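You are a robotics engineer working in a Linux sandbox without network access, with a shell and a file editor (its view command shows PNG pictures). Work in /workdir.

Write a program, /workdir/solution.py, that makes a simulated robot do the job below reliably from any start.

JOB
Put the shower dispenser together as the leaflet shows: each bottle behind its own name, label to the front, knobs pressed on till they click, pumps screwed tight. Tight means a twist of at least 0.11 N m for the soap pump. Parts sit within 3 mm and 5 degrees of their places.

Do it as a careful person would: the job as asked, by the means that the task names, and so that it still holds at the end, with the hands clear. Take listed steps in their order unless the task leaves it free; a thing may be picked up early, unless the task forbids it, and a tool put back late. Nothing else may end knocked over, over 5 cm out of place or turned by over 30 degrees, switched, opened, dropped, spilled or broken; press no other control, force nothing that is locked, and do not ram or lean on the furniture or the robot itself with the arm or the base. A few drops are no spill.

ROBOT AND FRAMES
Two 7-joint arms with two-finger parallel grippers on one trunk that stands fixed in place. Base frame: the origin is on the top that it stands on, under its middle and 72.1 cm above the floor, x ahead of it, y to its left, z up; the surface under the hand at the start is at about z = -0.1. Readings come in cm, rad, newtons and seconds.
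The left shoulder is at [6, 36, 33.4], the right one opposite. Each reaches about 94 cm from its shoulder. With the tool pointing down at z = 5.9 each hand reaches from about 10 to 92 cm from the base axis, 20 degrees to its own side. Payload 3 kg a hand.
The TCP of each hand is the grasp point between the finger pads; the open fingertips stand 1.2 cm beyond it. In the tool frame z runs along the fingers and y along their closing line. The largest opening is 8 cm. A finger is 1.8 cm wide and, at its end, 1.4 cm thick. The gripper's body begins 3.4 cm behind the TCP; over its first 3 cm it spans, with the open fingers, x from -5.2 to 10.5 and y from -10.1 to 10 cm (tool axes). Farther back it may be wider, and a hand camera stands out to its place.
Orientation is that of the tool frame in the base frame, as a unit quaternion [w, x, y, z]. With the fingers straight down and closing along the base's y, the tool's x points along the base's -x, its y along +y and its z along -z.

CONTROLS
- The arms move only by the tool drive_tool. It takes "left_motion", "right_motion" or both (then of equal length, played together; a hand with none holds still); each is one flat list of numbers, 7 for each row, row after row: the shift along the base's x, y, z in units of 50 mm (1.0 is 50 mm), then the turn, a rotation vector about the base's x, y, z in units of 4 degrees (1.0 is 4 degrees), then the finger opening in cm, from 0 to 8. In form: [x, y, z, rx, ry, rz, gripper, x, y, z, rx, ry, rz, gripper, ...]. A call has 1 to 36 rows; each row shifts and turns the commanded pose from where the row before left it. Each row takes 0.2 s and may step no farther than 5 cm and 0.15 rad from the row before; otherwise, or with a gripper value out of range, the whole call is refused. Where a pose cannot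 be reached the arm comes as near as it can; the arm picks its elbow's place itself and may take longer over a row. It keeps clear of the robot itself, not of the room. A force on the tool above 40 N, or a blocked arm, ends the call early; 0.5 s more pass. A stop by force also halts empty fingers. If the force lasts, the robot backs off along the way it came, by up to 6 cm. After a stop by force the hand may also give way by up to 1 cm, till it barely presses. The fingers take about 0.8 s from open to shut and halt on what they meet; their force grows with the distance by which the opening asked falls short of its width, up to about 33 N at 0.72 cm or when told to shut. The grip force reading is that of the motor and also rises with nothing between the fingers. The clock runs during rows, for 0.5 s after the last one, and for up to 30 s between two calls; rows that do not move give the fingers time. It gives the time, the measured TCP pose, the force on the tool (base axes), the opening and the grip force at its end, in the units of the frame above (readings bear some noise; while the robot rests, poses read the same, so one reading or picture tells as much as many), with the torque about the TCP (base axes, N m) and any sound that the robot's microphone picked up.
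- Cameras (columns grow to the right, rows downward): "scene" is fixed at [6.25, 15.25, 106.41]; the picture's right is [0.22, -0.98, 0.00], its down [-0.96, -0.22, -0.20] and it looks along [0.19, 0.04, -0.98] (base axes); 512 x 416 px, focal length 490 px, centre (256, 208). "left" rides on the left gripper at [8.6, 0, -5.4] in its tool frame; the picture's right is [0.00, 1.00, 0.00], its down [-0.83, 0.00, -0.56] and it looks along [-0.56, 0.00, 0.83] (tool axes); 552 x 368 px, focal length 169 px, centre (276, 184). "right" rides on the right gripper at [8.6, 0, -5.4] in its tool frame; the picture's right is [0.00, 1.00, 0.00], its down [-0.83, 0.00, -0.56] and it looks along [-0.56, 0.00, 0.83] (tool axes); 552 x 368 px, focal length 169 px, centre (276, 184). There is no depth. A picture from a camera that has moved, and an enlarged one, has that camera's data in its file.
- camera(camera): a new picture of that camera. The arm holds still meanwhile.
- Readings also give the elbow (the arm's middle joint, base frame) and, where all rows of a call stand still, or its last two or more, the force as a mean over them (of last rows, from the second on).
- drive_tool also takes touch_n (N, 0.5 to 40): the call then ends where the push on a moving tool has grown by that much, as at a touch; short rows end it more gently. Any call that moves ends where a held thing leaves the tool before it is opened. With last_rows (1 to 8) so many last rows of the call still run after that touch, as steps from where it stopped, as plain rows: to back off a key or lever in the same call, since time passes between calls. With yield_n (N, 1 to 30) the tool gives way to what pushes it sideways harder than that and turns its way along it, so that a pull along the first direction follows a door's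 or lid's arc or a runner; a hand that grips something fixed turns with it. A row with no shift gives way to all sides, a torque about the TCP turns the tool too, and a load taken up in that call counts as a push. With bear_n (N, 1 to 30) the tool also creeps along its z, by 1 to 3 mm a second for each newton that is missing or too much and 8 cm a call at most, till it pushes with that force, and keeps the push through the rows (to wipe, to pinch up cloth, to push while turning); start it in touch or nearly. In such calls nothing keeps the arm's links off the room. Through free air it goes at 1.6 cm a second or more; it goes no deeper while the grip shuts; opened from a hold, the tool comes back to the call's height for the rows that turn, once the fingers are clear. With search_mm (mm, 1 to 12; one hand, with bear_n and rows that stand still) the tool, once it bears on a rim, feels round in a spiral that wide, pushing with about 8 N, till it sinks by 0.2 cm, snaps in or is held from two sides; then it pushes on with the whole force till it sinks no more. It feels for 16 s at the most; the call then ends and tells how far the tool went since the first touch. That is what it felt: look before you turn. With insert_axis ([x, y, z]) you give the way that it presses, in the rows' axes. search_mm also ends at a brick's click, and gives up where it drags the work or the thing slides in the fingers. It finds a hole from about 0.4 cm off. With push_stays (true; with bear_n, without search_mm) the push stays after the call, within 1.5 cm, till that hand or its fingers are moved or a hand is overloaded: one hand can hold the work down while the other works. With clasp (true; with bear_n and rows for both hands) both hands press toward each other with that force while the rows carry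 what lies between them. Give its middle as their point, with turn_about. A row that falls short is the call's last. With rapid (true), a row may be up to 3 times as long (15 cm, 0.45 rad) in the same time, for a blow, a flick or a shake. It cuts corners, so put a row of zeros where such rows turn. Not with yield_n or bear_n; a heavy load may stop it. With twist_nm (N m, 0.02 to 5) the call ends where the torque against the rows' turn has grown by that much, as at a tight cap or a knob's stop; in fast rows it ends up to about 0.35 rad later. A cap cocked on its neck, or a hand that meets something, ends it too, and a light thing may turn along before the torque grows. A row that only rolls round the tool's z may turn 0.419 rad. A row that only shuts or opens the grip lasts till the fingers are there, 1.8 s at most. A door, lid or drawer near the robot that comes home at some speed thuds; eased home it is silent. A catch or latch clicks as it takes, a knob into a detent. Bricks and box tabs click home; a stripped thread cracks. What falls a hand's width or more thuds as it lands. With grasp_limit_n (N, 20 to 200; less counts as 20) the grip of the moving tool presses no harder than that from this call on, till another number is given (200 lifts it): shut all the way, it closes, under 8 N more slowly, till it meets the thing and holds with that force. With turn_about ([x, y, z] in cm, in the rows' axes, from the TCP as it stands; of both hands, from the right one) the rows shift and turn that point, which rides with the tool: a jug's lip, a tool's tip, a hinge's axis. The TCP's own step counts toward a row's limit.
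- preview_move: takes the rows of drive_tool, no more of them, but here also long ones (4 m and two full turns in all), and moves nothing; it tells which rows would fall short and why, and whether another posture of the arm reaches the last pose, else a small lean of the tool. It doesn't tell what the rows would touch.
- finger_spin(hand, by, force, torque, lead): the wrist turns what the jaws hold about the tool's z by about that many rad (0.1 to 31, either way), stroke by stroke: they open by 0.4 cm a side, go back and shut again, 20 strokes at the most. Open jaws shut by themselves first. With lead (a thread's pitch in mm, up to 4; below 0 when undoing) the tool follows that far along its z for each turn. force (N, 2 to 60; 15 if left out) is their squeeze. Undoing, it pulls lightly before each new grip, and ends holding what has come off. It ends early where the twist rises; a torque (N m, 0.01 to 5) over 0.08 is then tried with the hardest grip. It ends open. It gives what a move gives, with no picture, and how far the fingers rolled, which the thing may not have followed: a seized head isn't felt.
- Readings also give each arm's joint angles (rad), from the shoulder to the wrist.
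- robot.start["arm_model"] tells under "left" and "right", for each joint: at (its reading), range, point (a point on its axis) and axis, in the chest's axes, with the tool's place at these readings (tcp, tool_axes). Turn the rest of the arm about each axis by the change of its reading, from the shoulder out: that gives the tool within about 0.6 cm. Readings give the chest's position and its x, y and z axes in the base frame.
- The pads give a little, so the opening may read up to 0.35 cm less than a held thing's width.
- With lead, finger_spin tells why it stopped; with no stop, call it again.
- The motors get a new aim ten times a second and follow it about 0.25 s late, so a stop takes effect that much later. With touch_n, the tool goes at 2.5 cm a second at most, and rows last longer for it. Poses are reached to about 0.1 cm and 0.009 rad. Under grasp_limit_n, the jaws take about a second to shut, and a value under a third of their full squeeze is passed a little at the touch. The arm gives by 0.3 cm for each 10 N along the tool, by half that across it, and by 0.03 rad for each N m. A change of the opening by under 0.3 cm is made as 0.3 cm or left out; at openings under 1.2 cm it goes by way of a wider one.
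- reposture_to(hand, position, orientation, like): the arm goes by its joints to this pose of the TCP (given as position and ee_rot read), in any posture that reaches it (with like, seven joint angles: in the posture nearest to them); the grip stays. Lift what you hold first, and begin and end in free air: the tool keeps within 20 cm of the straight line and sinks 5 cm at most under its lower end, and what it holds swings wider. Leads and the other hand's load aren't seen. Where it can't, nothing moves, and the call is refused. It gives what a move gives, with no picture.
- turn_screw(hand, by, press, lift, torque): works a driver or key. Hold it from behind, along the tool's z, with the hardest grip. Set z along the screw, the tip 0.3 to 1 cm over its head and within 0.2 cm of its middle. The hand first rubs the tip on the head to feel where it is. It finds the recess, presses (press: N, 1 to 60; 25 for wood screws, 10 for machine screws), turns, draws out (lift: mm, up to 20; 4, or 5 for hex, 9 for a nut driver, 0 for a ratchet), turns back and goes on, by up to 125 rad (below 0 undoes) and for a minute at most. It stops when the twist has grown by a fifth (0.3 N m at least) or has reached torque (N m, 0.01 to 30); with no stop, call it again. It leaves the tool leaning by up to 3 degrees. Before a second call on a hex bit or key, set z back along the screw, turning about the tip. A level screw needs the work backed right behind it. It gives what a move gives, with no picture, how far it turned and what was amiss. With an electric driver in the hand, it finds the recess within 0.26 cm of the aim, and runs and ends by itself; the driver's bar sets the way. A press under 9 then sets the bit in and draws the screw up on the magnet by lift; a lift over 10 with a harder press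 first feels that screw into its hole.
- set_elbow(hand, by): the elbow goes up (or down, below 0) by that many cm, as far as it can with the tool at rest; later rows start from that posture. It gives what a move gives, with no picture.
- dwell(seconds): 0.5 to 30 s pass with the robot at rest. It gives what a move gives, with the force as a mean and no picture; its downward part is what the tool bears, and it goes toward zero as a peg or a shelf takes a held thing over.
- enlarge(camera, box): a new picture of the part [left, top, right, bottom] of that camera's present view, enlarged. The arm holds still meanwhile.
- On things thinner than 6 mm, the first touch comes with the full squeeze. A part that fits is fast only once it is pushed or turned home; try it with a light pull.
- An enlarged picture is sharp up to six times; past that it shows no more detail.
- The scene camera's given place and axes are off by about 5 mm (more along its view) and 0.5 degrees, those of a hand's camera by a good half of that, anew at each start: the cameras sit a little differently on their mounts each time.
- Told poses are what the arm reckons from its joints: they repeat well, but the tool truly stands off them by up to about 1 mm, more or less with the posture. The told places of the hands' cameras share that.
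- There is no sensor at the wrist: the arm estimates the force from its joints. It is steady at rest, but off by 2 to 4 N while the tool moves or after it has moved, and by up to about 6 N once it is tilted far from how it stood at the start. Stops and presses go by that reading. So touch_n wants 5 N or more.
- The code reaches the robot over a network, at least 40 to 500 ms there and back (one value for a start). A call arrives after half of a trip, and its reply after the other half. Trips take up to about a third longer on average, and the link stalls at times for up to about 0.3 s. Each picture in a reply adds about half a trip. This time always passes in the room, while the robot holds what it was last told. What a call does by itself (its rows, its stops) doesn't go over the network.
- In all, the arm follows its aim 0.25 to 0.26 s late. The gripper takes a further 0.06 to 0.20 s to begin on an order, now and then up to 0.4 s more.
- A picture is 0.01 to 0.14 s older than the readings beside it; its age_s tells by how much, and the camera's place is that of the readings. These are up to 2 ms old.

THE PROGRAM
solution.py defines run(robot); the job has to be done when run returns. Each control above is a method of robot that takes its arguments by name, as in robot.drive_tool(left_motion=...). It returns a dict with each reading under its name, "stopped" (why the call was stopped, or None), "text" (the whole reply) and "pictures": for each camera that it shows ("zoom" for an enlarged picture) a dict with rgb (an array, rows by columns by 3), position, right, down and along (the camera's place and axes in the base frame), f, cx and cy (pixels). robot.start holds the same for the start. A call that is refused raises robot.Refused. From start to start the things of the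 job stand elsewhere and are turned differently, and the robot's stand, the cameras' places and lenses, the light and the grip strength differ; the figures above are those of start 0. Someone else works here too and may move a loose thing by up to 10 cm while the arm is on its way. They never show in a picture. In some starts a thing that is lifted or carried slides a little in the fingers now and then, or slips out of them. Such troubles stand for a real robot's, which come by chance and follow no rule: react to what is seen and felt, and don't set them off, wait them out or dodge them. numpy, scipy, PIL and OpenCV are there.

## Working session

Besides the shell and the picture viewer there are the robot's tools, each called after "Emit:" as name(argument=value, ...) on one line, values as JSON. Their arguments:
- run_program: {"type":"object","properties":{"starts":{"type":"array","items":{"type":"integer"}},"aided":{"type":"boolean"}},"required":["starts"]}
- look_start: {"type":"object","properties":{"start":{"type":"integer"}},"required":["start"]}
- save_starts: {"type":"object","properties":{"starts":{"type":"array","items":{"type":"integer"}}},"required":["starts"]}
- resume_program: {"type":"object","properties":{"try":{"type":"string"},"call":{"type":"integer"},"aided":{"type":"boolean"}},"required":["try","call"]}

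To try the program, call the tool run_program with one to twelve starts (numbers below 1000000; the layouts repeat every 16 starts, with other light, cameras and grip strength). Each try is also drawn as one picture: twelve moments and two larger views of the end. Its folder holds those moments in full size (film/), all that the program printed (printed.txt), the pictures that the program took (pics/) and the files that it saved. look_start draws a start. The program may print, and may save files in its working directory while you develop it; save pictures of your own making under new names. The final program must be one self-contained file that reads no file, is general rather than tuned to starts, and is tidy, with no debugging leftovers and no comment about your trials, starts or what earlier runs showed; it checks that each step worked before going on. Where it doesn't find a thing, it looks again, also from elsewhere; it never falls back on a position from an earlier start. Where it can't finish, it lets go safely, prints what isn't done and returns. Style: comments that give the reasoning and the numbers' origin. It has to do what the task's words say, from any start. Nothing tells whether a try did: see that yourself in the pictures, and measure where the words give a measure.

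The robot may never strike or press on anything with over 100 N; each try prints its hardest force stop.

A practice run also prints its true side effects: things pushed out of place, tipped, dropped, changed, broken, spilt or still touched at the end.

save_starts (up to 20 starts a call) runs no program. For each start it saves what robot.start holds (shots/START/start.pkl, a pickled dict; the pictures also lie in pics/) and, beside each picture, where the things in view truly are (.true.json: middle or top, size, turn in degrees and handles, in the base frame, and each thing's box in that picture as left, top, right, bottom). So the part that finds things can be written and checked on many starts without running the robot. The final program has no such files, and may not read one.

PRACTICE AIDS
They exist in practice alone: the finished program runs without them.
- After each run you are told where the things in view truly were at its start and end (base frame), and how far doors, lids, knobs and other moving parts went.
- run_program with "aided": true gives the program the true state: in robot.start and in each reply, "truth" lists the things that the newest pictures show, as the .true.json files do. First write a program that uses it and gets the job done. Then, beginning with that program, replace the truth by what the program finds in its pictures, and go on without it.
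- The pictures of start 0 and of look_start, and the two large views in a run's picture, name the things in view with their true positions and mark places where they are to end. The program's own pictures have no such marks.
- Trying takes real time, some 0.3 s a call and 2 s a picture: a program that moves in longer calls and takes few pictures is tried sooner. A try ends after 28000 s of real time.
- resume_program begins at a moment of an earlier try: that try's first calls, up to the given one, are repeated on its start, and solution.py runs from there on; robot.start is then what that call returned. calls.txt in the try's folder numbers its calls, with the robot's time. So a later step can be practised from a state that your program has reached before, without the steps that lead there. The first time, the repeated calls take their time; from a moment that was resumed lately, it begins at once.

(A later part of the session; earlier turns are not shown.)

```bash
cd /workdir && ls && wc -l src/*.py dev/*.py
```

```text
__pycache__
dev
pics
runs
shots
solution.py
src
start0
tmp
   154 src/10_basics.py
    72 src/20_parts.py
   160 src/30_edges.py
    95 src/40_arm.py
   116 src/45_room.py
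   249 src/50_find.py
   220 src/55_kit.py
   470 src/60_body.py
   192 src/70_eyes.py
   374 src/75_survey.py
   274 src/78_handle.py
   196 src/79_fit.py
   109 src/80_job.py
    44 dev/ba.py
    58 dev/base.py
    22 dev/col.py
    72 dev/dims.py
     9 dev/ed.py
    28 dev/fake.py
    60 dev/hook.py
    13 dev/kck.py
    33 dev/kfall.py
    78 dev/kin.py
    23 dev/lib.py
    22 dev/maps.py
    40 dev/meas.py
    12 dev/mont.py
    26 dev/plan.py
     0 dev/r0.py
     6 dev/r1.py
    12 dev/r2.py
    38 dev/r3.py
    17 dev/room.py
    10 dev/t.py
    20 dev/t1.py
    10 dev/t10.py
     7 dev/t11.py
    11 dev/t2.py
    14 dev/t3.py
    10 dev/t4.py
    10 dev/t5.py
     9 dev/t6.py
     9 dev/t8.py
    13 dev/t9.py
    10 dev/tab.py
  3427 total
```

```bash
cd /workdir && cat src/60_body.py src/78_handle.py
```

```text
# ---------------------------------------------------------------------------
# Moving
# ---------------------------------------------------------------------------

class Trouble(Exception):
    """A step did not work out. The job then looks again and repeats it."""


class NoWay(Trouble):
    """A move cannot be made; nothing has been touched."""


def other_than(hand):
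    return HANDS[hand == "left"]


def between(one, other, share):
    twist = turn_vector(other[:3, :3] @ one[:3, :3].T)
    return frame(one[:3, 3] + share * (other[:3, 3] - one[:3, 3]), turn(share * twist) @ one[:3, :3])


def load_balls(shape, grip):
    """Balls over a held part's surface, in the tool frame."""
    points = np.unique(np.round(shape.points / 1.5), axis=0, return_index=True)[1]
    return np.c_[apply(grip, shape.points[points]), np.full(len(points), 0.3)]


class Body:
    """The robot, with its latest readings. It knows the room and keeps the arms clear of it."""

    WALL_GAP = 2.5          # the walls are known to about 1.5 cm
    TRAVEL_GAP = 2.5        # between a travelling hand, or its load, and other things
    ARM_GAP = 9.0           # between the two arms: reposture_to wants about 8 cm ...
    NEAR_GAP = 4.5          # ... and drive_tool about 4
    BUMP = 12.0             # N: twice what the force estimate may be off by in a tilting move

    def __init__(self, robot, room):
        self.robot, self.room = robot, room
        self.readings = dict(robot.start)
        self.arms = {hand: Arm(robot.start, hand) for hand in HANDS}
        self.asked = {hand: 8.0 for hand in HANDS}      # the opening that each hand was last told
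        self.load = {hand: None for hand in HANDS}      # (thing, its pose in the tool frame)
        self.trail = {hand: [] for hand in HANDS}       # tool poses that lead back to travelling height
        self.fixed = [(STAND, np.eye(4)), (BOOM, BOOM_POSE)] \
            + [(FOOT, shift(*arm.shoulder[:2])) for arm in self.arms.values()]
        self.fixed_blocks = Blocks(self.fixed)
        self.feet = {hand: Blocks([foot]) for hand, foot in zip(HANDS, self.fixed[2:])}
        self.random = np.random.default_rng(0)
        self.still = True
        self.heard = ""

    def call(self, control, **arguments):
        try:
            reply = getattr(self.robot, control)(**arguments)
        except self.robot.Refused as refusal:
            raise NoWay(f"{control} was refused: {refusal}") from None
        self.readings.update(reply)
        self.still = control == "dwell"
        self.heard += "".join(line for line in reply["text"].splitlines() if line.startswith("heard"))
        for hand, load in self.load.items():
            if load:
                part, grip = load
                part.pose = self.tool(hand) @ grip
                if self.opening(hand) < 0.5 * part.width_at(inverse(grip)):
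                    self.load[hand] = None
                    part.lose()
                    raise Trouble(f"the {part.name} slipped out of the fingers")
        return reply

    def settle(self):
        """The arm creeps on by about half a millimetre after a move."""
        if not self.still:
            self.call("dwell", seconds=0.5)

    def joints(self, hand):
        return np.array(self.readings[f"{hand}_joint angles"], float)

    def opening(self, hand):
        return self.readings[f"{hand}_gripper_width"]

    def force(self, hand):
        return np.array(self.readings[f"{hand}_ft_force"], float)

    def tool(self, hand):
        axes = Rotation.from_quat(np.roll(self.readings[f"{hand}_ee_rot"], -1)).as_matrix()
        return frame(self.readings[f"{hand}_position"], axes)

    def balls(self, hand, joints=None):
        """Arm and hand together, for each posture."""
        joints = self.joints(hand) if joints is None else joints
        arm = self.arms[hand]
        parts = arm.balls(joints), carried(arm.tool_pose(joints), HAND_HULL)
        return np.hstack([part[0] for part in parts]), np.hstack([part[1] for part in parts])

    # -- clearance ----------------------------------------------------------

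    def tool_gaps(self, poses, balls, blocks, floor=0.0):
        """Gaps from balls that ride on the tool to the table, to the things on it and to the robot's fixed parts."""
        centres, radii = carried(poses, balls)
        above = (centres[..., 2] - radii).min(1) - self.room.level - floor
        return np.array([above, blocks.gap(centres, radii), self.fixed_blocks.gap(centres, radii)])

    def tool_gap(self, poses, balls, blocks, floor=0.0):
        return self.tool_gaps(poses, balls, blocks, floor).min(0)

    def travel_slack(self, poses, balls, blocks):
        return self.tool_gap(poses, balls, blocks, self.room.cruise) - self.TRAVEL_GAP

    def arm_slack(self, hand, joints, blocks, travelling):
        return self.arm_slacks(hand, joints, blocks, travelling).min(0)

    def arm_slacks(self, hand, joints, blocks, travelling):
        """How much more room than needed the arm has from walls, things and the robot's own parts."""
        arm = self.arms[hand]
        centres, radii = self.balls(hand, joints)
        links = np.r_[arm.ball_links, np.full(len(HAND_HULL), 7)]

        def of(first, last):
            chosen = (links >= first) & (links <= last)
            return centres[:, chosen], radii[chosen]

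        outer = of(2, 6)
        body = carried(arm.tool_pose(joints), HAND_BALLS)
        foot = self.feet[other_than(hand)]
        shoulder = self.arms[other_than(hand)].shoulder[None, None], np.array([10.0])
        return np.array([self.room.wall_gap(*of(2, 7)) - self.WALL_GAP,
                         (outer[0][..., 2] - outer[1]).min(1) - travelling * self.room.cruise - 2,
                         blocks.gap(*of(2, 5)) - 1.5, blocks.gap(*of(6, 6)) - 0.3,
                         self.fixed_blocks.gap(*outer) - 1.5, self.fixed_blocks.gap(*body) - 1.2,
                         foot.gap(*outer, 13.0) - (self.ARM_GAP if travelling else self.NEAR_GAP),
                         ball_gap(of(2, 7), shoulder) - travelling * self.ARM_GAP,
                         foot.gap(*body, 8.0) - travelling * self.NEAR_GAP,
                         ball_gap(of(0, 1), of(5, 6)) - 1, ball_gap(of(0, 3), body) - 1.5])

    def travel_balls(self, hand):
        balls = [HAND_BALLS, finger_balls(self.opening(hand))]
        if self.load[hand]:
            balls.append(load_balls(self.load[hand][0].shape, self.load[hand][1]))
        return np.vstack(balls)

    def surroundings(self, *but):
        return self.room.blocks([*but, *(load[0] for load in self.load.values() if load)])

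    # -- choosing postures ----------------------------------------------------

    def strain(self, hand, joints, slack):
        return self.arms[hand].awkwardness(joints) + 0.25 * np.maximum(3 - slack, 0) ** 2

    def follow(self, hand, lines, blocks, travelling=True):
        """The best postures along each line of tool poses: (costs, joints). No way costs infinity."""
        arm, lines = self.arms[hand], np.array(lines)
        costs, chosen = np.full(len(lines), np.inf), np.zeros(lines.shape[:2] + (7,))
        if not len(lines):
            return costs, chosen
        if len(lines) > 100:    # in lots, to spare memory
            lots = [self.follow(hand, lines[k:k + 100], blocks, travelling) for k in range(0, len(lines), 100)]
            return tuple(np.concatenate(column) for column in zip(*lots))
        seeds = [np.vstack([self.joints(hand), arm.seeds(line[0], 0 if travelling else 10, self.random)])
                 for line in lines]
        owner = np.repeat(np.arange(len(lines)), len(seeds[0]))
        path, cost = np.vstack(seeds)[:, None], np.zeros(len(owner))
        for k in range(lines.shape[1]):
            joints, good = arm.solve(lines[owner, k], path[:, -1])
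            if k:
                good &= np.abs(joints - path[:, -1])[:, :6].max(1) < 0.7
            if not good.any():
                return costs, chosen
            slack = np.full(len(good), -1.0)
            slack[good] = self.arm_slack(hand, joints[good], blocks, travelling)
            cost = np.maximum(cost, self.strain(hand, joints, slack))
            good = slack > 0
            path, cost, owner = np.hstack([path, joints[:, None]])[good], cost[good], owner[good]
            if not good.any():
                return costs, chosen
        cost += 0.1 * np.abs(path[:, -1] - self.joints(hand)).max(1)
        for k in np.argsort(-cost):
            costs[owner[k]], chosen[owner[k]] = cost[k], path[k, 1:]
        return costs, chosen

    def dips(self, hand, goals, heights, openings, blocks):
        """Like follow, for going straight up from each tool pose among the things."""
        costs, chosen = np.full(len(goals), np.inf), np.zeros((len(goals), 2, 7))
        poses = np.repeat(goals[:, None], 2 + int(max(heights) / 2), 1)
        poses[..., 2, 3] += np.linspace(0, heights, poses.shape[1]).T

        def gaps(lines, balls):
            return self.tool_gap(lines.reshape(-1, 4, 4), balls, blocks).reshape(len(lines), -1).min(1)

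        body, fingers = gaps(poses, HAND_BALLS), np.zeros(len(goals))
        for opening in set(openings):
            fingers[openings == opening] = gaps(poses[openings == opening], finger_balls(opening))
        free = (body > 0.5) & (fingers > 0)
        costs[free], chosen[free] = self.follow(hand, poses[free][:, [0, -1]], blocks, False)
        return costs + np.maximum(1.8 - body, 0), chosen

    def way_out(self, hand, joints, pairs):
        """Postures, joined by straight tool moves, from one among the things to one fit for travel; or None.

        pairs: balls that ride on the tool, each lot with the blocks that it has to keep off."""
        arm, ways, count = self.arms[hand], [(0.0, [joints])], 150
        both, blocks = np.vstack([balls for balls, _ in pairs]), pairs[0][1]

        def gaps(poses):
            return np.min([self.tool_gap(poses, *pair) for pair in pairs], 0)

        least_gap = min(0.8, gaps(arm.tool_pose(joints))[0] - 0.1)
        least_slack = min(0.0, self.arm_slack(hand, joints, blocks, False)[0] - 0.1)
        # Straight up if that is roomy; else random legs, each round going on from the best ends so far.
        for tries in (4, count, count, count):
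            parents = self.random.integers(len(ways), size=tries)
            now, cost = np.array([ways[k][1][-1] for k in parents]), np.array([ways[k][0] for k in parents])
            starts = arm.tool_pose(now)
            wild = self.random.uniform(0, 1, (tries, 1)) * (np.arange(tries)[:, None] > 3)
            moves, twists = wild * self.random.normal(0, 8, (tries, 3)), wild * self.random.normal(0, 0.3, (tries, 3))
            centres, radii = carried(starts, both)
            short = self.room.level + self.room.cruise + self.TRAVEL_GAP - (centres[..., 2] - radii).min(1)
            stretch = 1 + wild[:, 0] * np.where(np.arange(tries) % 3 == 2, -1, 0.25)
            moves[:, 2] = (np.maximum(short, 0) + 2.5) * stretch
            moves[:4, 2] += (0, 2, 4, 6)
            cost += 0.03 * np.linalg.norm(moves, axis=1) + 0.5 * np.linalg.norm(twists, axis=1)
            alive = np.arange(tries)
            for share in np.linspace(0.1, 1, 10):
                poses = starts[alive]
                poses[:, :3, :3] = Rotation.from_rotvec(share * twists[alive]).as_matrix() @ poses[:, :3, :3]
                poses[:, :3, 3] += share * moves[alive]
                moved, good = arm.solve(poses, now[alive], rounds=12)
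                slack, gap = self.arm_slack(hand, moved, blocks, False), gaps(poses)
                good &= (np.abs(moved - now[alive]).max(1) < 0.3) & (slack > least_slack) & (gap > least_gap)
                now[alive] = moved
                cost[alive] += 0.1 * (self.strain(hand, moved, slack) + 2 * np.maximum(2 - gap, 0))
                alive = alive[good]
                if not len(alive):
                    break
            else:
                slack = np.minimum(self.arm_slack(hand, now[alive], blocks, True),
                                   self.travel_slack(arm.tool_pose(now[alive]), both, blocks))
                if slack.max() > 0:
                    k = min(alive[slack > 0], key=lambda k: cost[k] + 0.5 * arm.awkwardness(now[k]))
                    return ways[parents[k]][1] + [now[k]]
                best = alive[np.argsort(cost[alive] - 0.3 * slack)[:8]]
                ways = ways[:1] + [(cost[k], ways[parents[k]][1] + [now[k]]) for k in best]
        return None

    def free_steps(self, hand, poses, blocks, balls):
        """How many of these tool poses, which lead on from the present one, the arm can pass through."""
        arm, joints = self.arms[hand], [self.joints(hand)]
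        for pose in poses:
            reached, good = arm.solve(pose, joints[-1:])
            if not good[0]:
                break
            joints.append(reached[0])
        joints = np.array(joints)
        slacks = np.array([self.arm_slack(hand, joints, blocks, False),
                           self.tool_gap(arm.tool_pose(joints), balls, blocks) - 0.8,
                           ball_gap(self.balls(hand, joints), self.balls(other_than(hand))) - self.NEAR_GAP])
        return int(np.cumprod(np.all(slacks >= np.minimum(slacks[:, :1] - 0.1, 0), 0)).sum()) - 1

    def is_free(self, hand, goal):
        """Whether the tool, with its load, can go straight from here to a pose close by."""
        poses = [between(self.tool(hand), goal, k / 6) for k in range(1, 7)]
        return self.free_steps(hand, poses, self.surroundings(), self.travel_balls(hand)) == len(poses)

    def can_glide(self, hand, poses):
        """Ask the robot itself whether it can go through these poses, since its own limits are what counts."""
        rows = []
        for here, there in zip([self.tool(hand), *poses], poses):
            leg = np.r_[(there[:3, 3] - here[:3, 3]) / 5, np.degrees(turn_vector(there[:3, :3] @ here[:3, :3].T)) / 4]
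            rows += [*(leg / 4).tolist(), self.asked[hand]] * 4
        text = self.robot.preview_move(**{f"{hand}_motion": rows})["text"]
        if "fall short" in text: print('   preview', text[:260]) #DEV
        return "fall short" not in text

    def route(self, hand, goal, past_other=True):
        """Postures from here to the goal, such that even joint moves between them are clear; else None."""
        arm, start = self.arms[hand], self.joints(hand)
        blocks, balls = self.surroundings(), self.travel_balls(hand)
        other = self.balls(other_than(hand))
        ends = arm.tool_pose([start, goal])
        # A load is kept as upright as the arm allows: an open bottle should not lean, and others may shift.
        upright, lean = self.load[hand][1][:3, 2] if self.load[hand] else None, 20

        def slacks(joints):
            poses = arm.tool_pose(joints)
            rows = [*self.tool_gaps(poses, balls, blocks, self.room.cruise) - self.TRAVEL_GAP,
                    *self.arm_slacks(hand, joints, blocks, True)]
< truncated lines 286-487 >
... 2].max() - tool[2, 3] + 1.9
        caddy = self.kit.caddy.pose
        if min(apart(pose, caddy @ seat) for seat in part.seats) < 4:
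            return max(fingers, part.entry + 0.6)
        if part.shape is PUMP and tilt(pose) < 0.5:
            return TUBE + 0.8
        return fingers

    def dips(self, hand, part, poses, holds, spare):
        """Body.dips for each pose of the part and hold on it. Equal tool poses are planned once."""
        goals = np.array(poses) @ np.array(holds)
        keys = np.round(goals[:, :3].reshape(len(goals), -1), 2) + 0.0
        _, first, back = np.unique(keys, axis=0, return_index=True, return_inverse=True)
        heights = [self.clear_of(part, poses[k % len(poses)], goals[k]) for k in first]
        openings = np.array([part.span_at(holds[k % len(holds)]) + spare for k in first])
        costs, joints = self.body.dips(hand, goals[first], heights, openings, self.body.surroundings(part))
        return costs[back.ravel()], joints[back.ravel()]

    def picks(self, part, cornered=False):
        """(cost, hand, hold, postures) of each way to take the part, the cheapest first."""
        found, holds = [], part.present_holds(cornered)
        for hand in HANDS * bool(holds):
            costs, joints = self.dips(hand, part, [part.pose], [hold for _, hold in holds], self.GAPE)
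            found += [(cost + extra, hand, hold, postures)
                      for (extra, hold), cost, postures in zip(holds, costs, joints) if np.isfinite(cost)]
        if not cornered and sum(pick[0] < 3 for pick in found) < 5:
            return self.picks(part, True)
        return sorted(found, key=lambda pick: pick[0])

    def costs(self, hand, part, holds, poses, spare):
        """A table of what it costs to have the part in each of these holds (rows) at each of these poses."""
        costs = self.dips(hand, part, list(poses) * len(holds), [hold for hold in holds for _ in poses], spare)[0]
        return costs.reshape(len(holds), -1)

    def ways(self, part, picks, targets, onward=0.0):
        """Those picks with which the part can go to one of the targets, at their whole cost, the cheapest first."""
        found = []
        for hand in HANDS:
            own = [pick for pick in picks if pick[1] == hand]
            if own and len(targets):
                ends = (self.costs(hand, part, [pick[2] for pick in own], targets, self.LOOSE) + onward).min(1)
                found += [(pick[0] + end, *pick[1:]) for pick, end in zip(own, ends) if np.isfinite(end)]
        return sorted(found, key=lambda way: way[0])

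    def free_spots(self, part, hands, rest=np.eye(4)):
        """Poses with room all round, well within these hands' reach. A pump stands only in the rack."""
        room, body, kit = self.room, self.body, self.kit
        yaws = np.array([spin(z=heading(kit.caddy.pose) + yaw) for yaw in ALL_ROUND]) @ rest
        if part.shape is PUMP and tilt(rest) < 0.5:
            others = [pump.pose for pump in kit.pumps if pump is not part and pump.pose is not None]
            return np.vstack([frame(hole) @ yaws for hole in apply(kit.rack.pose, RACK_HOLES)
                              if all(apart(frame(hole), pose) > 2 for pose in others)])
        spots = room.spots(4.0, 14.0)
        poses = np.array([frame(spot) @ yaws for spot in spots])
        blocks = Blocks(room.placed([part]) + [(BAR, room.bar_rest)] + body.fixed)
        gaps = blocks.gap(*carried(poses.reshape(-1, 4, 4), load_balls(part.shape, np.eye(4))), 8.0).reshape(len(spots), -1)
        unease = sum(np.maximum(np.abs(np.linalg.norm((spots - body.arms[hand].shoulder)[:, :2], axis=1) - 51) - 12, 0)
                     for hand in hands) - 2 * gaps.max(1)
        chosen = []
        for k in np.argsort(unease):
            if len(chosen) < 5 and gaps[k].max() > 2 and all(np.linalg.norm(spots[k] - spots[other]) > 9 for other in chosen):
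                chosen.append(k)
        return poses[chosen][gaps[chosen] > 2]

    def stations(self, part, hand, hold):
        """Poses in which this hand might leave the part, and what it would cost to get it from each to its seat."""
        extras, holds = (np.array(column) for column in zip(*part.holds))
        seats = [self.kit.caddy.pose @ seat for seat in self.kit.free_seats(part)]
        poses, costs = [], []
        for taker in HANDS if part.is_firm(hold) or not part.fallen else ():
            spots = self.free_spots(part, {hand, taker})
            if len(spots):
                onward = extras + self.costs(taker, part, holds, seats, self.LOOSE).min(1)
                best = np.argsort(onward)[:3]
                poses += list(spots)
                # A spot with no known way on is still better than none.
                costs += list((onward[best, None] + self.costs(taker, part, holds[best], spots, self.GAPE)).min(0, initial=20))
        if part.fallen:
            least = min(costs, default=0)
            for extra, rest in part.stopovers(hold):
                spots = self.free_spots(part, {hand}, rest)
                poses += list(spots)
                costs += [least + extra] * len(spots)
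        return poses, np.array(costs)

    def best_first(self, ways):
        """Up to eight of the ways. Each one tried counts against those like it, so that retries differ."""
        ways = list(ways)
        for _ in range(min(8, len(ways))):
            way = ways.pop(int(np.argmin([
                cost + 0.7 * sum(hand == used and np.abs(postures[0] - joints).max() < 0.4 for used, joints in self.tried)
                for cost, hand, _, postures in ways])))
            self.tried.append((way[1], way[3][0]))
            yield way

    def way_in(self, hand, part, pose, hold, joints, spare):
        """Postures from travelling height down to the hold on the part, or None."""
        body = self.body
        balls = np.vstack([HAND_BALLS, finger_balls(part.span_at(hold) + spare)])
        way = body.way_out(hand, joints[1], [(balls, self.room.blocks([part], [(part.shape, pose)])),
                                             (load_balls(part.shape, inverse(hold)), body.surroundings(part))])
        return way and [*way[::-1], joints[0]]

    def come_near(self, hand, way):
        """Travel to the start of a way in. Its tool poses from there, or None if the robot won't go it."""
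        if way is None:
            return None
        rolled = [way[-1] + angle * (np.arange(7) == 6) for angle in ALL_ROUND[::3]]
        try:
            self.body.travel(hand, way[0], [joints for leg in zip(way, way[1:]) for joints in np.linspace(*leg, 3)] + rolled)
        except NoWay as reason:
            print('   no way', reason) #DEV
            return None
        poses = list(self.body.arms[hand].tool_pose(way))
        return poses[1:] if self.body.can_glide(hand, poses[1:] + poses[-2::-1]) else None

    def approach(self, part, ways):
        """Bring open fingers over the part, in the first of these ways that the robot can go: (hand, hold)."""
        body = self.body
        for cost, hand, hold, joints in self.best_first(ways):
            print('take', part.name, hand, round(cost, 2), P(hold), joints[0]) #DEV
            poses = self.come_near(hand, self.way_in(hand, part, part.pose, hold, joints, self.GAPE))
            if poses:
                break
        else:
            raise NoWay(f"the {part.name} is out of reach")
        body.set_opening(hand, part.span_at(hold) + self.GAPE)
        view = self.eyes.wide(hand)
        if part.seat is None:
            self.survey.confirm(part, view, roughly=True)
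        for gone in self.survey.review(view):
            raise Trouble(f"the {gone.name} is not where it was")
        body.descend(hand, poses[:-1])
        print('   legs', len(poses), 'drift', body.joints(hand) - joints[1]) #DEV
        return hand, hold

    def grip(self, hand, part, hold):
        """Go down to the hold from straight above it, and shut the fingers."""
        body, goal = self.body, part.pose @ hold
        body.glide_exactly(hand, shift(z=body.tool(hand)[2, 3] - goal[2, 3]) @ goal, 0.08)
        body.step_to(hand, goal, speed=2.5, touch_n=self.TOUCH)
        if apart(body.tool(hand), goal) > 0.25:
            raise Trouble(f"the fingers met something on their way round the {part.name}")
        grip = inverse(body.tool(hand)) @ part.pose
        # At full speed the jaws would hit the dish's thin rim with a jolt.
        body.set_opening(hand, 0, wait=3, grasp_limit_n=30.0 if part.shape is DISH else 200.0)
        print('   width', body.opening(hand)) #DEV
        if not 0.6 * part.width_at(hold) < body.opening(hand) < part.span_at(hold) + 0.3:
            raise Trouble(f"the fingers did not close on the {part.name}")
        body.load[hand] = part, grip

    def take(self, part, ways):
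        """Grip and lift the part. Returns the hand."""
        planned = part.pose
        hand, hold = self.approach(part, ways)
        self.survey.confirm(part, self.eyes.close(hand, part.corners(), 2.0))
        if angle_between(part.pose, planned) > 0.7:
            raise Trouble(f"the label of the {part.name} is on another side than it seemed")
        self.grip(hand, part, hold)
        self.body.rise(hand)
        self.measure_grip(hand)
        return hand

    def measure_grip(self, hand):
        """See how the part really sits in the fingers. The pads leave it little play but along their faces."""
        body, eyes, (part, grip) = self.body, self.eyes, self.body.load[hand]
        if not part.is_firm(inverse(grip)):
            return
        body.settle()
        tool = body.tool(hand)
        part.pose = tool @ grip
        view = eyes.close(hand, part.corners(), 1.0)
        spread = (0.3, 0.05, 0.1, 0.02, 0.05, 0.05 if part.period else 0)
        pose, support = eyes.measure(part, part.pose, [view], spread, (0.6, 0.2, 0, 0), axes=tool)
        if support < 0.68:
            # Under the usual 0.7 to 0.85: it may have slid or swung between the pads.
            wide = eyes.wide(hand)
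            slid = [tool @ shift(x, 0, z) @ spin(y=angle) @ grip for x in np.arange(-1.2, 1.3, 0.6)
                    for z in np.arange(-0.5, 1.6, 0.5) for angle in np.sinh(np.linspace(-3, 3, 15)) / 8]
            found = [(likeness(wide, part, trial, wide.robot)[0], trial) for trial in slid]
            for _, trial in sorted(found, key=lambda entry: -entry[0])[:6]:
                trial = eyes.measure(part, trial, [wide], (0.5, 0.05, 0.5, 0.02, 0.2, spread[5]), (0.6, 0.2), axes=tool)[0]
                trial, better = eyes.measure(part, trial, [view], spread, (0.2, 0, 0), axes=tool)
                if better > support + 0.05:
                    pose, support = trial, better
        part.pose, body.load[hand] = pose, (part, inverse(tool) @ pose)
        d = body.load[hand][1] @ inverse(grip); print('   grip', d[:3, 3], np.degrees(turn_vector(d[:3, :3])), round(support, 2)) #DEV
        show(view, [(part.shape, part.pose)], 'grip') #DEV
        change = body.load[hand][1] @ inverse(grip)
        if apart(change, np.eye(4)) > 0.5 or angle_between(change, np.eye(4)) > 0.15:
            raise Trouble(f"the {part.name} has slid in the fingers, so its way is planned anew")

    def bring(self, hand, targets, onward=0.0):
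        """Carry the load to just over the handiest of these poses; returns its index."""
        part, grip = self.body.load[hand]
        raised = [shift(z=0.2) @ target for target in targets]
        costs, joints = self.dips(hand, part, raised, [inverse(grip)], self.LOOSE)
        costs += onward
        for _, _, k, _ in self.best_first((costs[k], hand, k, joints[k]) for k in np.flatnonzero(np.isfinite(costs))):
            poses = self.come_near(hand, self.way_in(hand, part, raised[k], inverse(grip), joints[k], self.LOOSE))
            if poses:
                self.body.descend(hand, poses[:-1])
                print('   legs', len(poses), 'drift', self.body.joints(hand) - joints[k, 1], joints[k, 1]) #DEV
                return k
        raise NoWay(f"the {part.name} cannot be brought to its place as it is held")

    def hold_at(self, hand, pose):
        self.body.glide_exactly(hand, pose @ inverse(self.body.load[hand][1]))

    def lower(self, hand, pose, beyond=0.5, force=TOUCH, speed=1.5):
        """Let the load down toward a pose until it meets something. Returns how far above it that is."""
        part = self.body.load[hand][0]
        self.body.step(hand, UP * (pose[2, 3] - part.pose[2, 3] - beyond), speed=speed, touch_n=force)
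        print('   lowered', P(inverse(pose) @ part.pose), self.body.force(hand), bool(self.body.readings["stopped"])) #DEV
        return part.pose[2, 3] - pose[2, 3]

    def lower_into(self, hand, pose, height, asides):
        """Let the load down into an opening. Where it bears on a rim, lift it off and try a little to the side."""
        for aside in [(0, 0, 0), *asides]:
            goal = frame(aside) @ pose
            self.hold_at(hand, shift(z=height) @ goal)
            stop = self.lower(hand, goal)
            if stop < self.HOME:
                return
            print('   BESIDE') #DEV
            height = stop + 0.4
            self.body.step(hand, 0.4 * UP, speed=2.0)
        raise Trouble(f"the {self.body.load[hand][0].name} did not go down into its place")

    def set_down(self, hand):
        """Leave the load on the table or in the rack, to take it anew from there."""
        (part, grip), rack = self.body.load[hand], self.kit.rack
        spots, onward = self.stations(part, hand, inverse(grip))
        spot = spots[self.bring(hand, spots, onward)]
        print('   station', P(spot)) #DEV
        in_rack = part.shape is PUMP and tilt(spot) < 0.5
        if in_rack:
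            view = self.eyes.close(hand, rack.corners(), 1.0)
            seen = self.eyes.measure(rack, rack.pose, [view], (0.3, 0.3, 0, 0, 0, 0.01), (0.4, 0.15, 0))[0]
            print('   rack', P(inverse(rack.pose) @ seen)); show(view, [(RACK, seen)], 'rack') #DEV
            spot, rack.pose = seen @ inverse(rack.pose) @ spot, seen
        self.measure_grip(hand)
        if in_rack:
            # The hand's camera hardly tells whether the tube leans toward it, so the tip may be off that way.
            across = unit(np.cross(UP, self.body.tool(hand)[:3, 1]))
            self.lower_into(hand, shift(z=TUBE - 1) @ spot, 2.0, np.outer((0.4, -0.4, 0.8, -0.8), across))
            self.body.gets_to(hand, shift(z=2.0) @ spot @ inverse(self.body.load[hand][1]), touch_n=self.TOUCH)
        else:
            self.hold_at(hand, shift(z=2.0) @ spot)
        if self.lower(hand, spot, speed=2.0) > (0.4 if tilt(spot) < 0.1 and not in_rack else 2.0):
            raise Trouble(f"something is under the {part.name}")
        self.body.release(hand, self.GAPE)
        part.pose, part.askew, part.fallen = spot, False, False
        self.body.rise(hand)
        if tilt(spot) > 0.1:
            part.lose()
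```

```bash
cd /workdir && sed -n 275,470p src/60_body.py; sed -n 1,20p src/78_handle.py
```

```text
        arm, start = self.arms[hand], self.joints(hand)
        blocks, balls = self.surroundings(), self.travel_balls(hand)
        other = self.balls(other_than(hand))
        ends = arm.tool_pose([start, goal])
        # A load is kept as upright as the arm allows: an open bottle should not lean, and others may shift.
        upright, lean = self.load[hand][1][:3, 2] if self.load[hand] else None, 20

        def slacks(joints):
            poses = arm.tool_pose(joints)
            rows = [*self.tool_gaps(poses, balls, blocks, self.room.cruise) - self.TRAVEL_GAP,
                    *self.arm_slacks(hand, joints, blocks, True)]
            if past_other:
                rows += [ball_gap(self.balls(hand, joints), other) - self.ARM_GAP,
                         ball_gap(carried(poses, balls[len(HAND_BALLS):]), other) - self.NEAR_GAP]
            if upright is not None:
                rows.append((lean - np.degrees(np.arccos(np.clip(poses[:, 2, :3] @ upright, -1, 1)))) / 10)
            return np.array(rows)

        cramped = slacks(np.array([start, goal]))[:, None] - 0.4
        # Nothing slows a swing at a touch, so none starts with the hand close to a thing.
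        if cramped[1].min() < -1.5:
            return None

        def clear(one, other):
            steps = np.linspace(one, other, 3 + int(np.abs(other - one).max() / 0.04))
            tips = arm.tool_pose(steps)[:, :3, 3]
            # reposture_to itself allows the tool 20 cm off the straight line and 5 cm under its ends.
            straight = np.linalg.norm(tips - np.linspace(tips[0], tips[-1], len(tips)), axis=1).max() < 15
            if not straight or tips[:, 2].min() < min(tips[[0, -1], 2]) - 3:
                return False
            # Each kind of gap may be as tight as at an end; those to table and things only near that end.
            away = np.linalg.norm(tips[:, None] - ends[:, :3, 3], axis=2)
            least = cramped + 0.25 * away * (np.arange(len(cramped)) < 2)[:, None, None]
            return np.all(slacks(steps) >= np.minimum(least.min(2), 0))

        if clear(start, goal):
            return [goal]
        nodes, known = np.array([start, goal]), {(0, 1): False}
        for spread, lean in ((4, 20), (12, 20), (20, 40), (30, 60), (30, 90)):
            shares = np.r_[0, 0, 1, 1, self.random.uniform(0, 1, 40)]
            poses = [shift(*self.random.normal(0, spread, 2) * (0 < share < 1), self.random.uniform(2, 10 + spread))
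                     @ between(*ends, share) for share in shares]
            seeds = start + shares[:, None] * (goal - start)
            for pose, seeded in zip(poses, arm.tool_pose(seeds)):
                # Turn about the vertical the way the joints do, which need not be the short way.
                gap = seeded[:2, :3] @ pose[:2, :3].T
                pose[:3, :3] = turn(UP * np.arctan2(gap[1, 0] - gap[0, 1], np.trace(gap))) @ pose[:3, :3]
            seeds = np.clip(seeds + self.random.normal(0, spread / 50, seeds.shape), arm.low + 0.1, arm.high - 0.1)
            # Out of a tight corner it helps to move some joints before the others.
            mixed = np.where(self.random.uniform(size=(spread - 4, 7)) < 0.5, start, goal)
            swung = [np.r_[one[0], other[1:]] for one, other in ((start, goal), (goal, start)) if spread == 12]
            joints = np.vstack([arm.solve(np.array(poses), seeds, spare=0.1)[0], seeds[:spread - 4], mixed, *swung])
            nodes = np.vstack([nodes, joints[np.all(slacks(joints) > 0.3, 0)]])
            lengths = 1 + np.linalg.norm(nodes[:, None] - nodes, axis=2) + 0.2 * arm.awkwardness(nodes)
            for _ in range(150):
                for (i, j), good in known.items():
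                    if not good:
                        lengths[i, j] = lengths[j, i] = np.inf
                before = dijkstra(lengths, indices=1, return_predecessors=True)[1]
                if before[0] < 0:
                    break
                order = [0]
                while order[-1] != 1:
                    order.append(before[order[-1]])
                legs = [tuple(sorted(leg)) for leg in zip(order, order[1:])]
                for leg in legs:
                    if leg not in known:
                        known[leg] = clear(*nodes[list(leg)])
                if all(known[leg] for leg in legs):
                    return list(nodes[order[1:]])
        return None

    # -- moves ----------------------------------------------------------------

    def swing(self, hand, route, splits=3):
        for joints in route:
            pose = self.arms[hand].tool_pose(joints)[0]
            try:
                reply = self.call("reposture_to", hand=hand, position=pose[:3, 3].tolist(), like=joints.tolist(),
                                  orientation=np.roll(Rotation.from_matrix(pose[:3, :3]).as_quat(), 1).tolist())
            except NoWay:
                # A long swing that the robot refuses with a load often goes in shorter ones.
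                if not splits:
                    raise
                self.swing(hand, [(self.joints(hand) + joints) / 2, joints], splits - 1)
                continue
            if np.abs(self.joints(hand) - joints).max() > 0.3: print('   POSTURE', joints, self.joints(hand)) #DEV
            if reply["stopped"]:
                raise Trouble(reply["stopped"])

    def make_way(self, hand, passing, working):
        """Take the other arm away if it is near postures that this one will travel through or work in."""
        idle = other_than(hand)
        centres, radii = self.balls(hand, np.array([*passing, *working]))
        margins = np.array([self.ARM_GAP] * len(passing) + [self.NEAR_GAP] * len(working))
        swept = centres.reshape(1, -1, 3), (margins[:, None] + radii).ravel()
        now = ball_gap(self.balls(idle), swept)[0]
        if now > 2:
            return
        foot = shift(*self.arms[idle].shoulder[:2])
        spots = [[foot @ spin(z=bearing) @ shift(out, 0, high) @ pointing_down(0)]
                 for bearing in rad(np.arange(-100, 101, 20)) for out in (32, 42, 52) for high in (34, 48)]
        costs, joints = self.follow(idle, spots, self.surroundings())
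        gaps, beside = np.array([[ball_gap(self.balls(idle, posture), other)[0] for other in (swept, self.balls(hand))]
                                 for posture in joints[:, 0]]).T
        costs = np.where((gaps > now + 0.5) & (beside > self.ARM_GAP),
                         costs - 0.3 * np.minimum(gaps, 16) - 2 * np.minimum(gaps, 2), np.inf)
        for k in np.argsort(costs)[:6]:
            route = np.isfinite(costs[k]) and self.route(idle, joints[k, 0])
            if route:
                with contextlib.suppress(NoWay):
                    return self.swing(idle, route)

    def travel(self, hand, goal, then=()):
        """Go through free air to a posture. then: postures that will follow, which need room too."""
        for either in HANDS:
            self.rise(either)
        route = self.route(hand, goal, past_other=False)
        if route:
            legs = zip([self.joints(hand)] + route, route)
            self.make_way(hand, [joints for leg in legs for joints in np.linspace(*leg, 10)], then)
            route = self.route(hand, goal)
        if not route:
            raise NoWay(f"no clear way for the {hand} arm")
        self.swing(hand, route)

    def descend(self, hand, poses):
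        """Go in among the things, slowly enough to stop at a touch, and remember the way back."""
        for pose in poses:
            self.trail[hand].append(self.tool(hand))
            self.glide(hand, pose, touch_n=self.BUMP)
        self.trail[hand].append(self.tool(hand))

    def rise(self, hand):
        """Go back the way the hand came, and on until hand and load are fit for travel."""
        trail, self.trail[hand] = self.trail[hand], []
        if trail and trail[-1][2, 3] > self.tool(hand)[2, 3] + 0.2:
            # No part weighs near 12 N, so a load that pulls back that hard is caught on something.
            if self.step(hand, UP * (trail[-1][2, 3] - self.tool(hand)[2, 3]), touch_n=self.BUMP)["stopped"] \
                    and self.load[hand]:
                raise Trouble(f"the {self.release(hand).name} is stuck")
        for pose in trail[::-1]:
            if apart(pose, self.tool(hand)) > 0.5 or angle_between(pose, self.tool(hand)) > 0.05:
                if not self.gets_to(hand, pose):
                    break
        for _ in range(4):
            balls, blocks = self.travel_balls(hand), self.surroundings()
            if self.travel_slack(self.tool(hand)[None], balls, blocks)[0] >= -0.5:
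                return
            way = self.way_out(hand, self.joints(hand), [(balls, blocks)])
            poses = self.arms[hand].tool_pose(way[1:]) if way else [shift(z=3.0) @ self.tool(hand)]
            all(self.gets_to(hand, pose, touch_n=self.BUMP) for pose in poses)

    def gets_to(self, hand, goal, **options):
        """A straight move that may fail."""
        stopped = self.step_to(hand, goal, **options)["stopped"]
        return not stopped and apart(self.tool(hand), goal) < 1.0 and angle_between(self.tool(hand), goal) < 0.1

    def step(self, hand, move=(0, 0, 0), twist=(0, 0, 0), speed=12.0, rate=0.6, wait=0, **options):
        """Shift (cm) and turn (rad) the tool evenly, at speed cm/s or rate rad/s; then wait some rows."""
        count = int(np.ceil(max(np.linalg.norm(move) / speed, np.linalg.norm(twist) / rate, 0.1) / 0.2))
        count = min(count, 36 - wait)
        row = [*np.divide(move, 5 * count), *np.degrees(twist) / (4 * count), self.asked[hand]]
        rows = row * count + [0, 0, 0, 0, 0, 0, self.asked[hand]] * wait
        return self.call("drive_tool", **{f"{hand}_motion": [float(v) for v in rows]}, **options)

    def step_to(self, hand, goal, **options):
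        here = self.tool(hand)
        return self.step(hand, goal[:3, 3] - here[:3, 3], turn_vector(goal[:3, :3] @ here[:3, :3].T), **options)

    def glide(self, hand, goal, **options):
        """A straight move that should meet nothing."""
        reply = self.step_to(hand, goal, **options)
        if reply["stopped"]:
            raise Trouble(reply["stopped"])
        if apart(self.tool(hand), goal) > 1.0:
            raise Trouble(f"the {hand} hand fell short of its goal")

    def glide_exactly(self, hand, goal, within=0.04):
        """One move ends up to a millimetre off; small further ones take up the rest."""
        for _ in range(3):
            self.glide(hand, goal, speed=4.0, wait=2)
            if apart(self.tool(hand), goal) < within and angle_between(self.tool(hand), goal) < within / 8:
                break

    def set_opening(self, hand, width, **options):
        self.asked[hand] = float(np.clip(width, 0, 8))
        return self.step(hand, **options)

    def release(self, hand, spare=1.0):
        """Let go of the load, and return it."""
        (part, grip), self.load[hand] = self.load[hand], None
        self.set_opening(hand, max(part.span_at(inverse(grip)), self.opening(hand)) + spare, wait=3)
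        return part


# ---------------------------------------------------------------------------
# Taking parts and setting them down
# ---------------------------------------------------------------------------

class Handling:
    GAPE = 1.4          # how much wider than a part the fingers open to take it
    LOOSE = 0.7         # ... and to let it go
    HOME = 0.25         # a part that stops higher than this above its seat isn't in (3 mm are allowed)
    TOUCH = 7.0         # N; the force estimate is off by up to 4 N in motion

    def __init__(self, survey):
        self.survey, self.kit, self.eyes, self.body, self.room = survey, survey.kit, survey.eyes, survey.body, survey.room
        self.tried = []     # (hand, posture) of the ways tried with the present part

    def clear_of(self, part, pose, tool):
        """How far the hand has to go straight up to be off the part, or the part out of what it stands in."""
        fingers = apply(pose, part.shape.corners)[:, 2].max() - tool[2, 3] + 1.9
        caddy = self.kit.caddy.pose
        if min(apart(pose, caddy @ seat) for seat in part.seats) < 4:
            return max(fingers, part.entry + 0.6)
```

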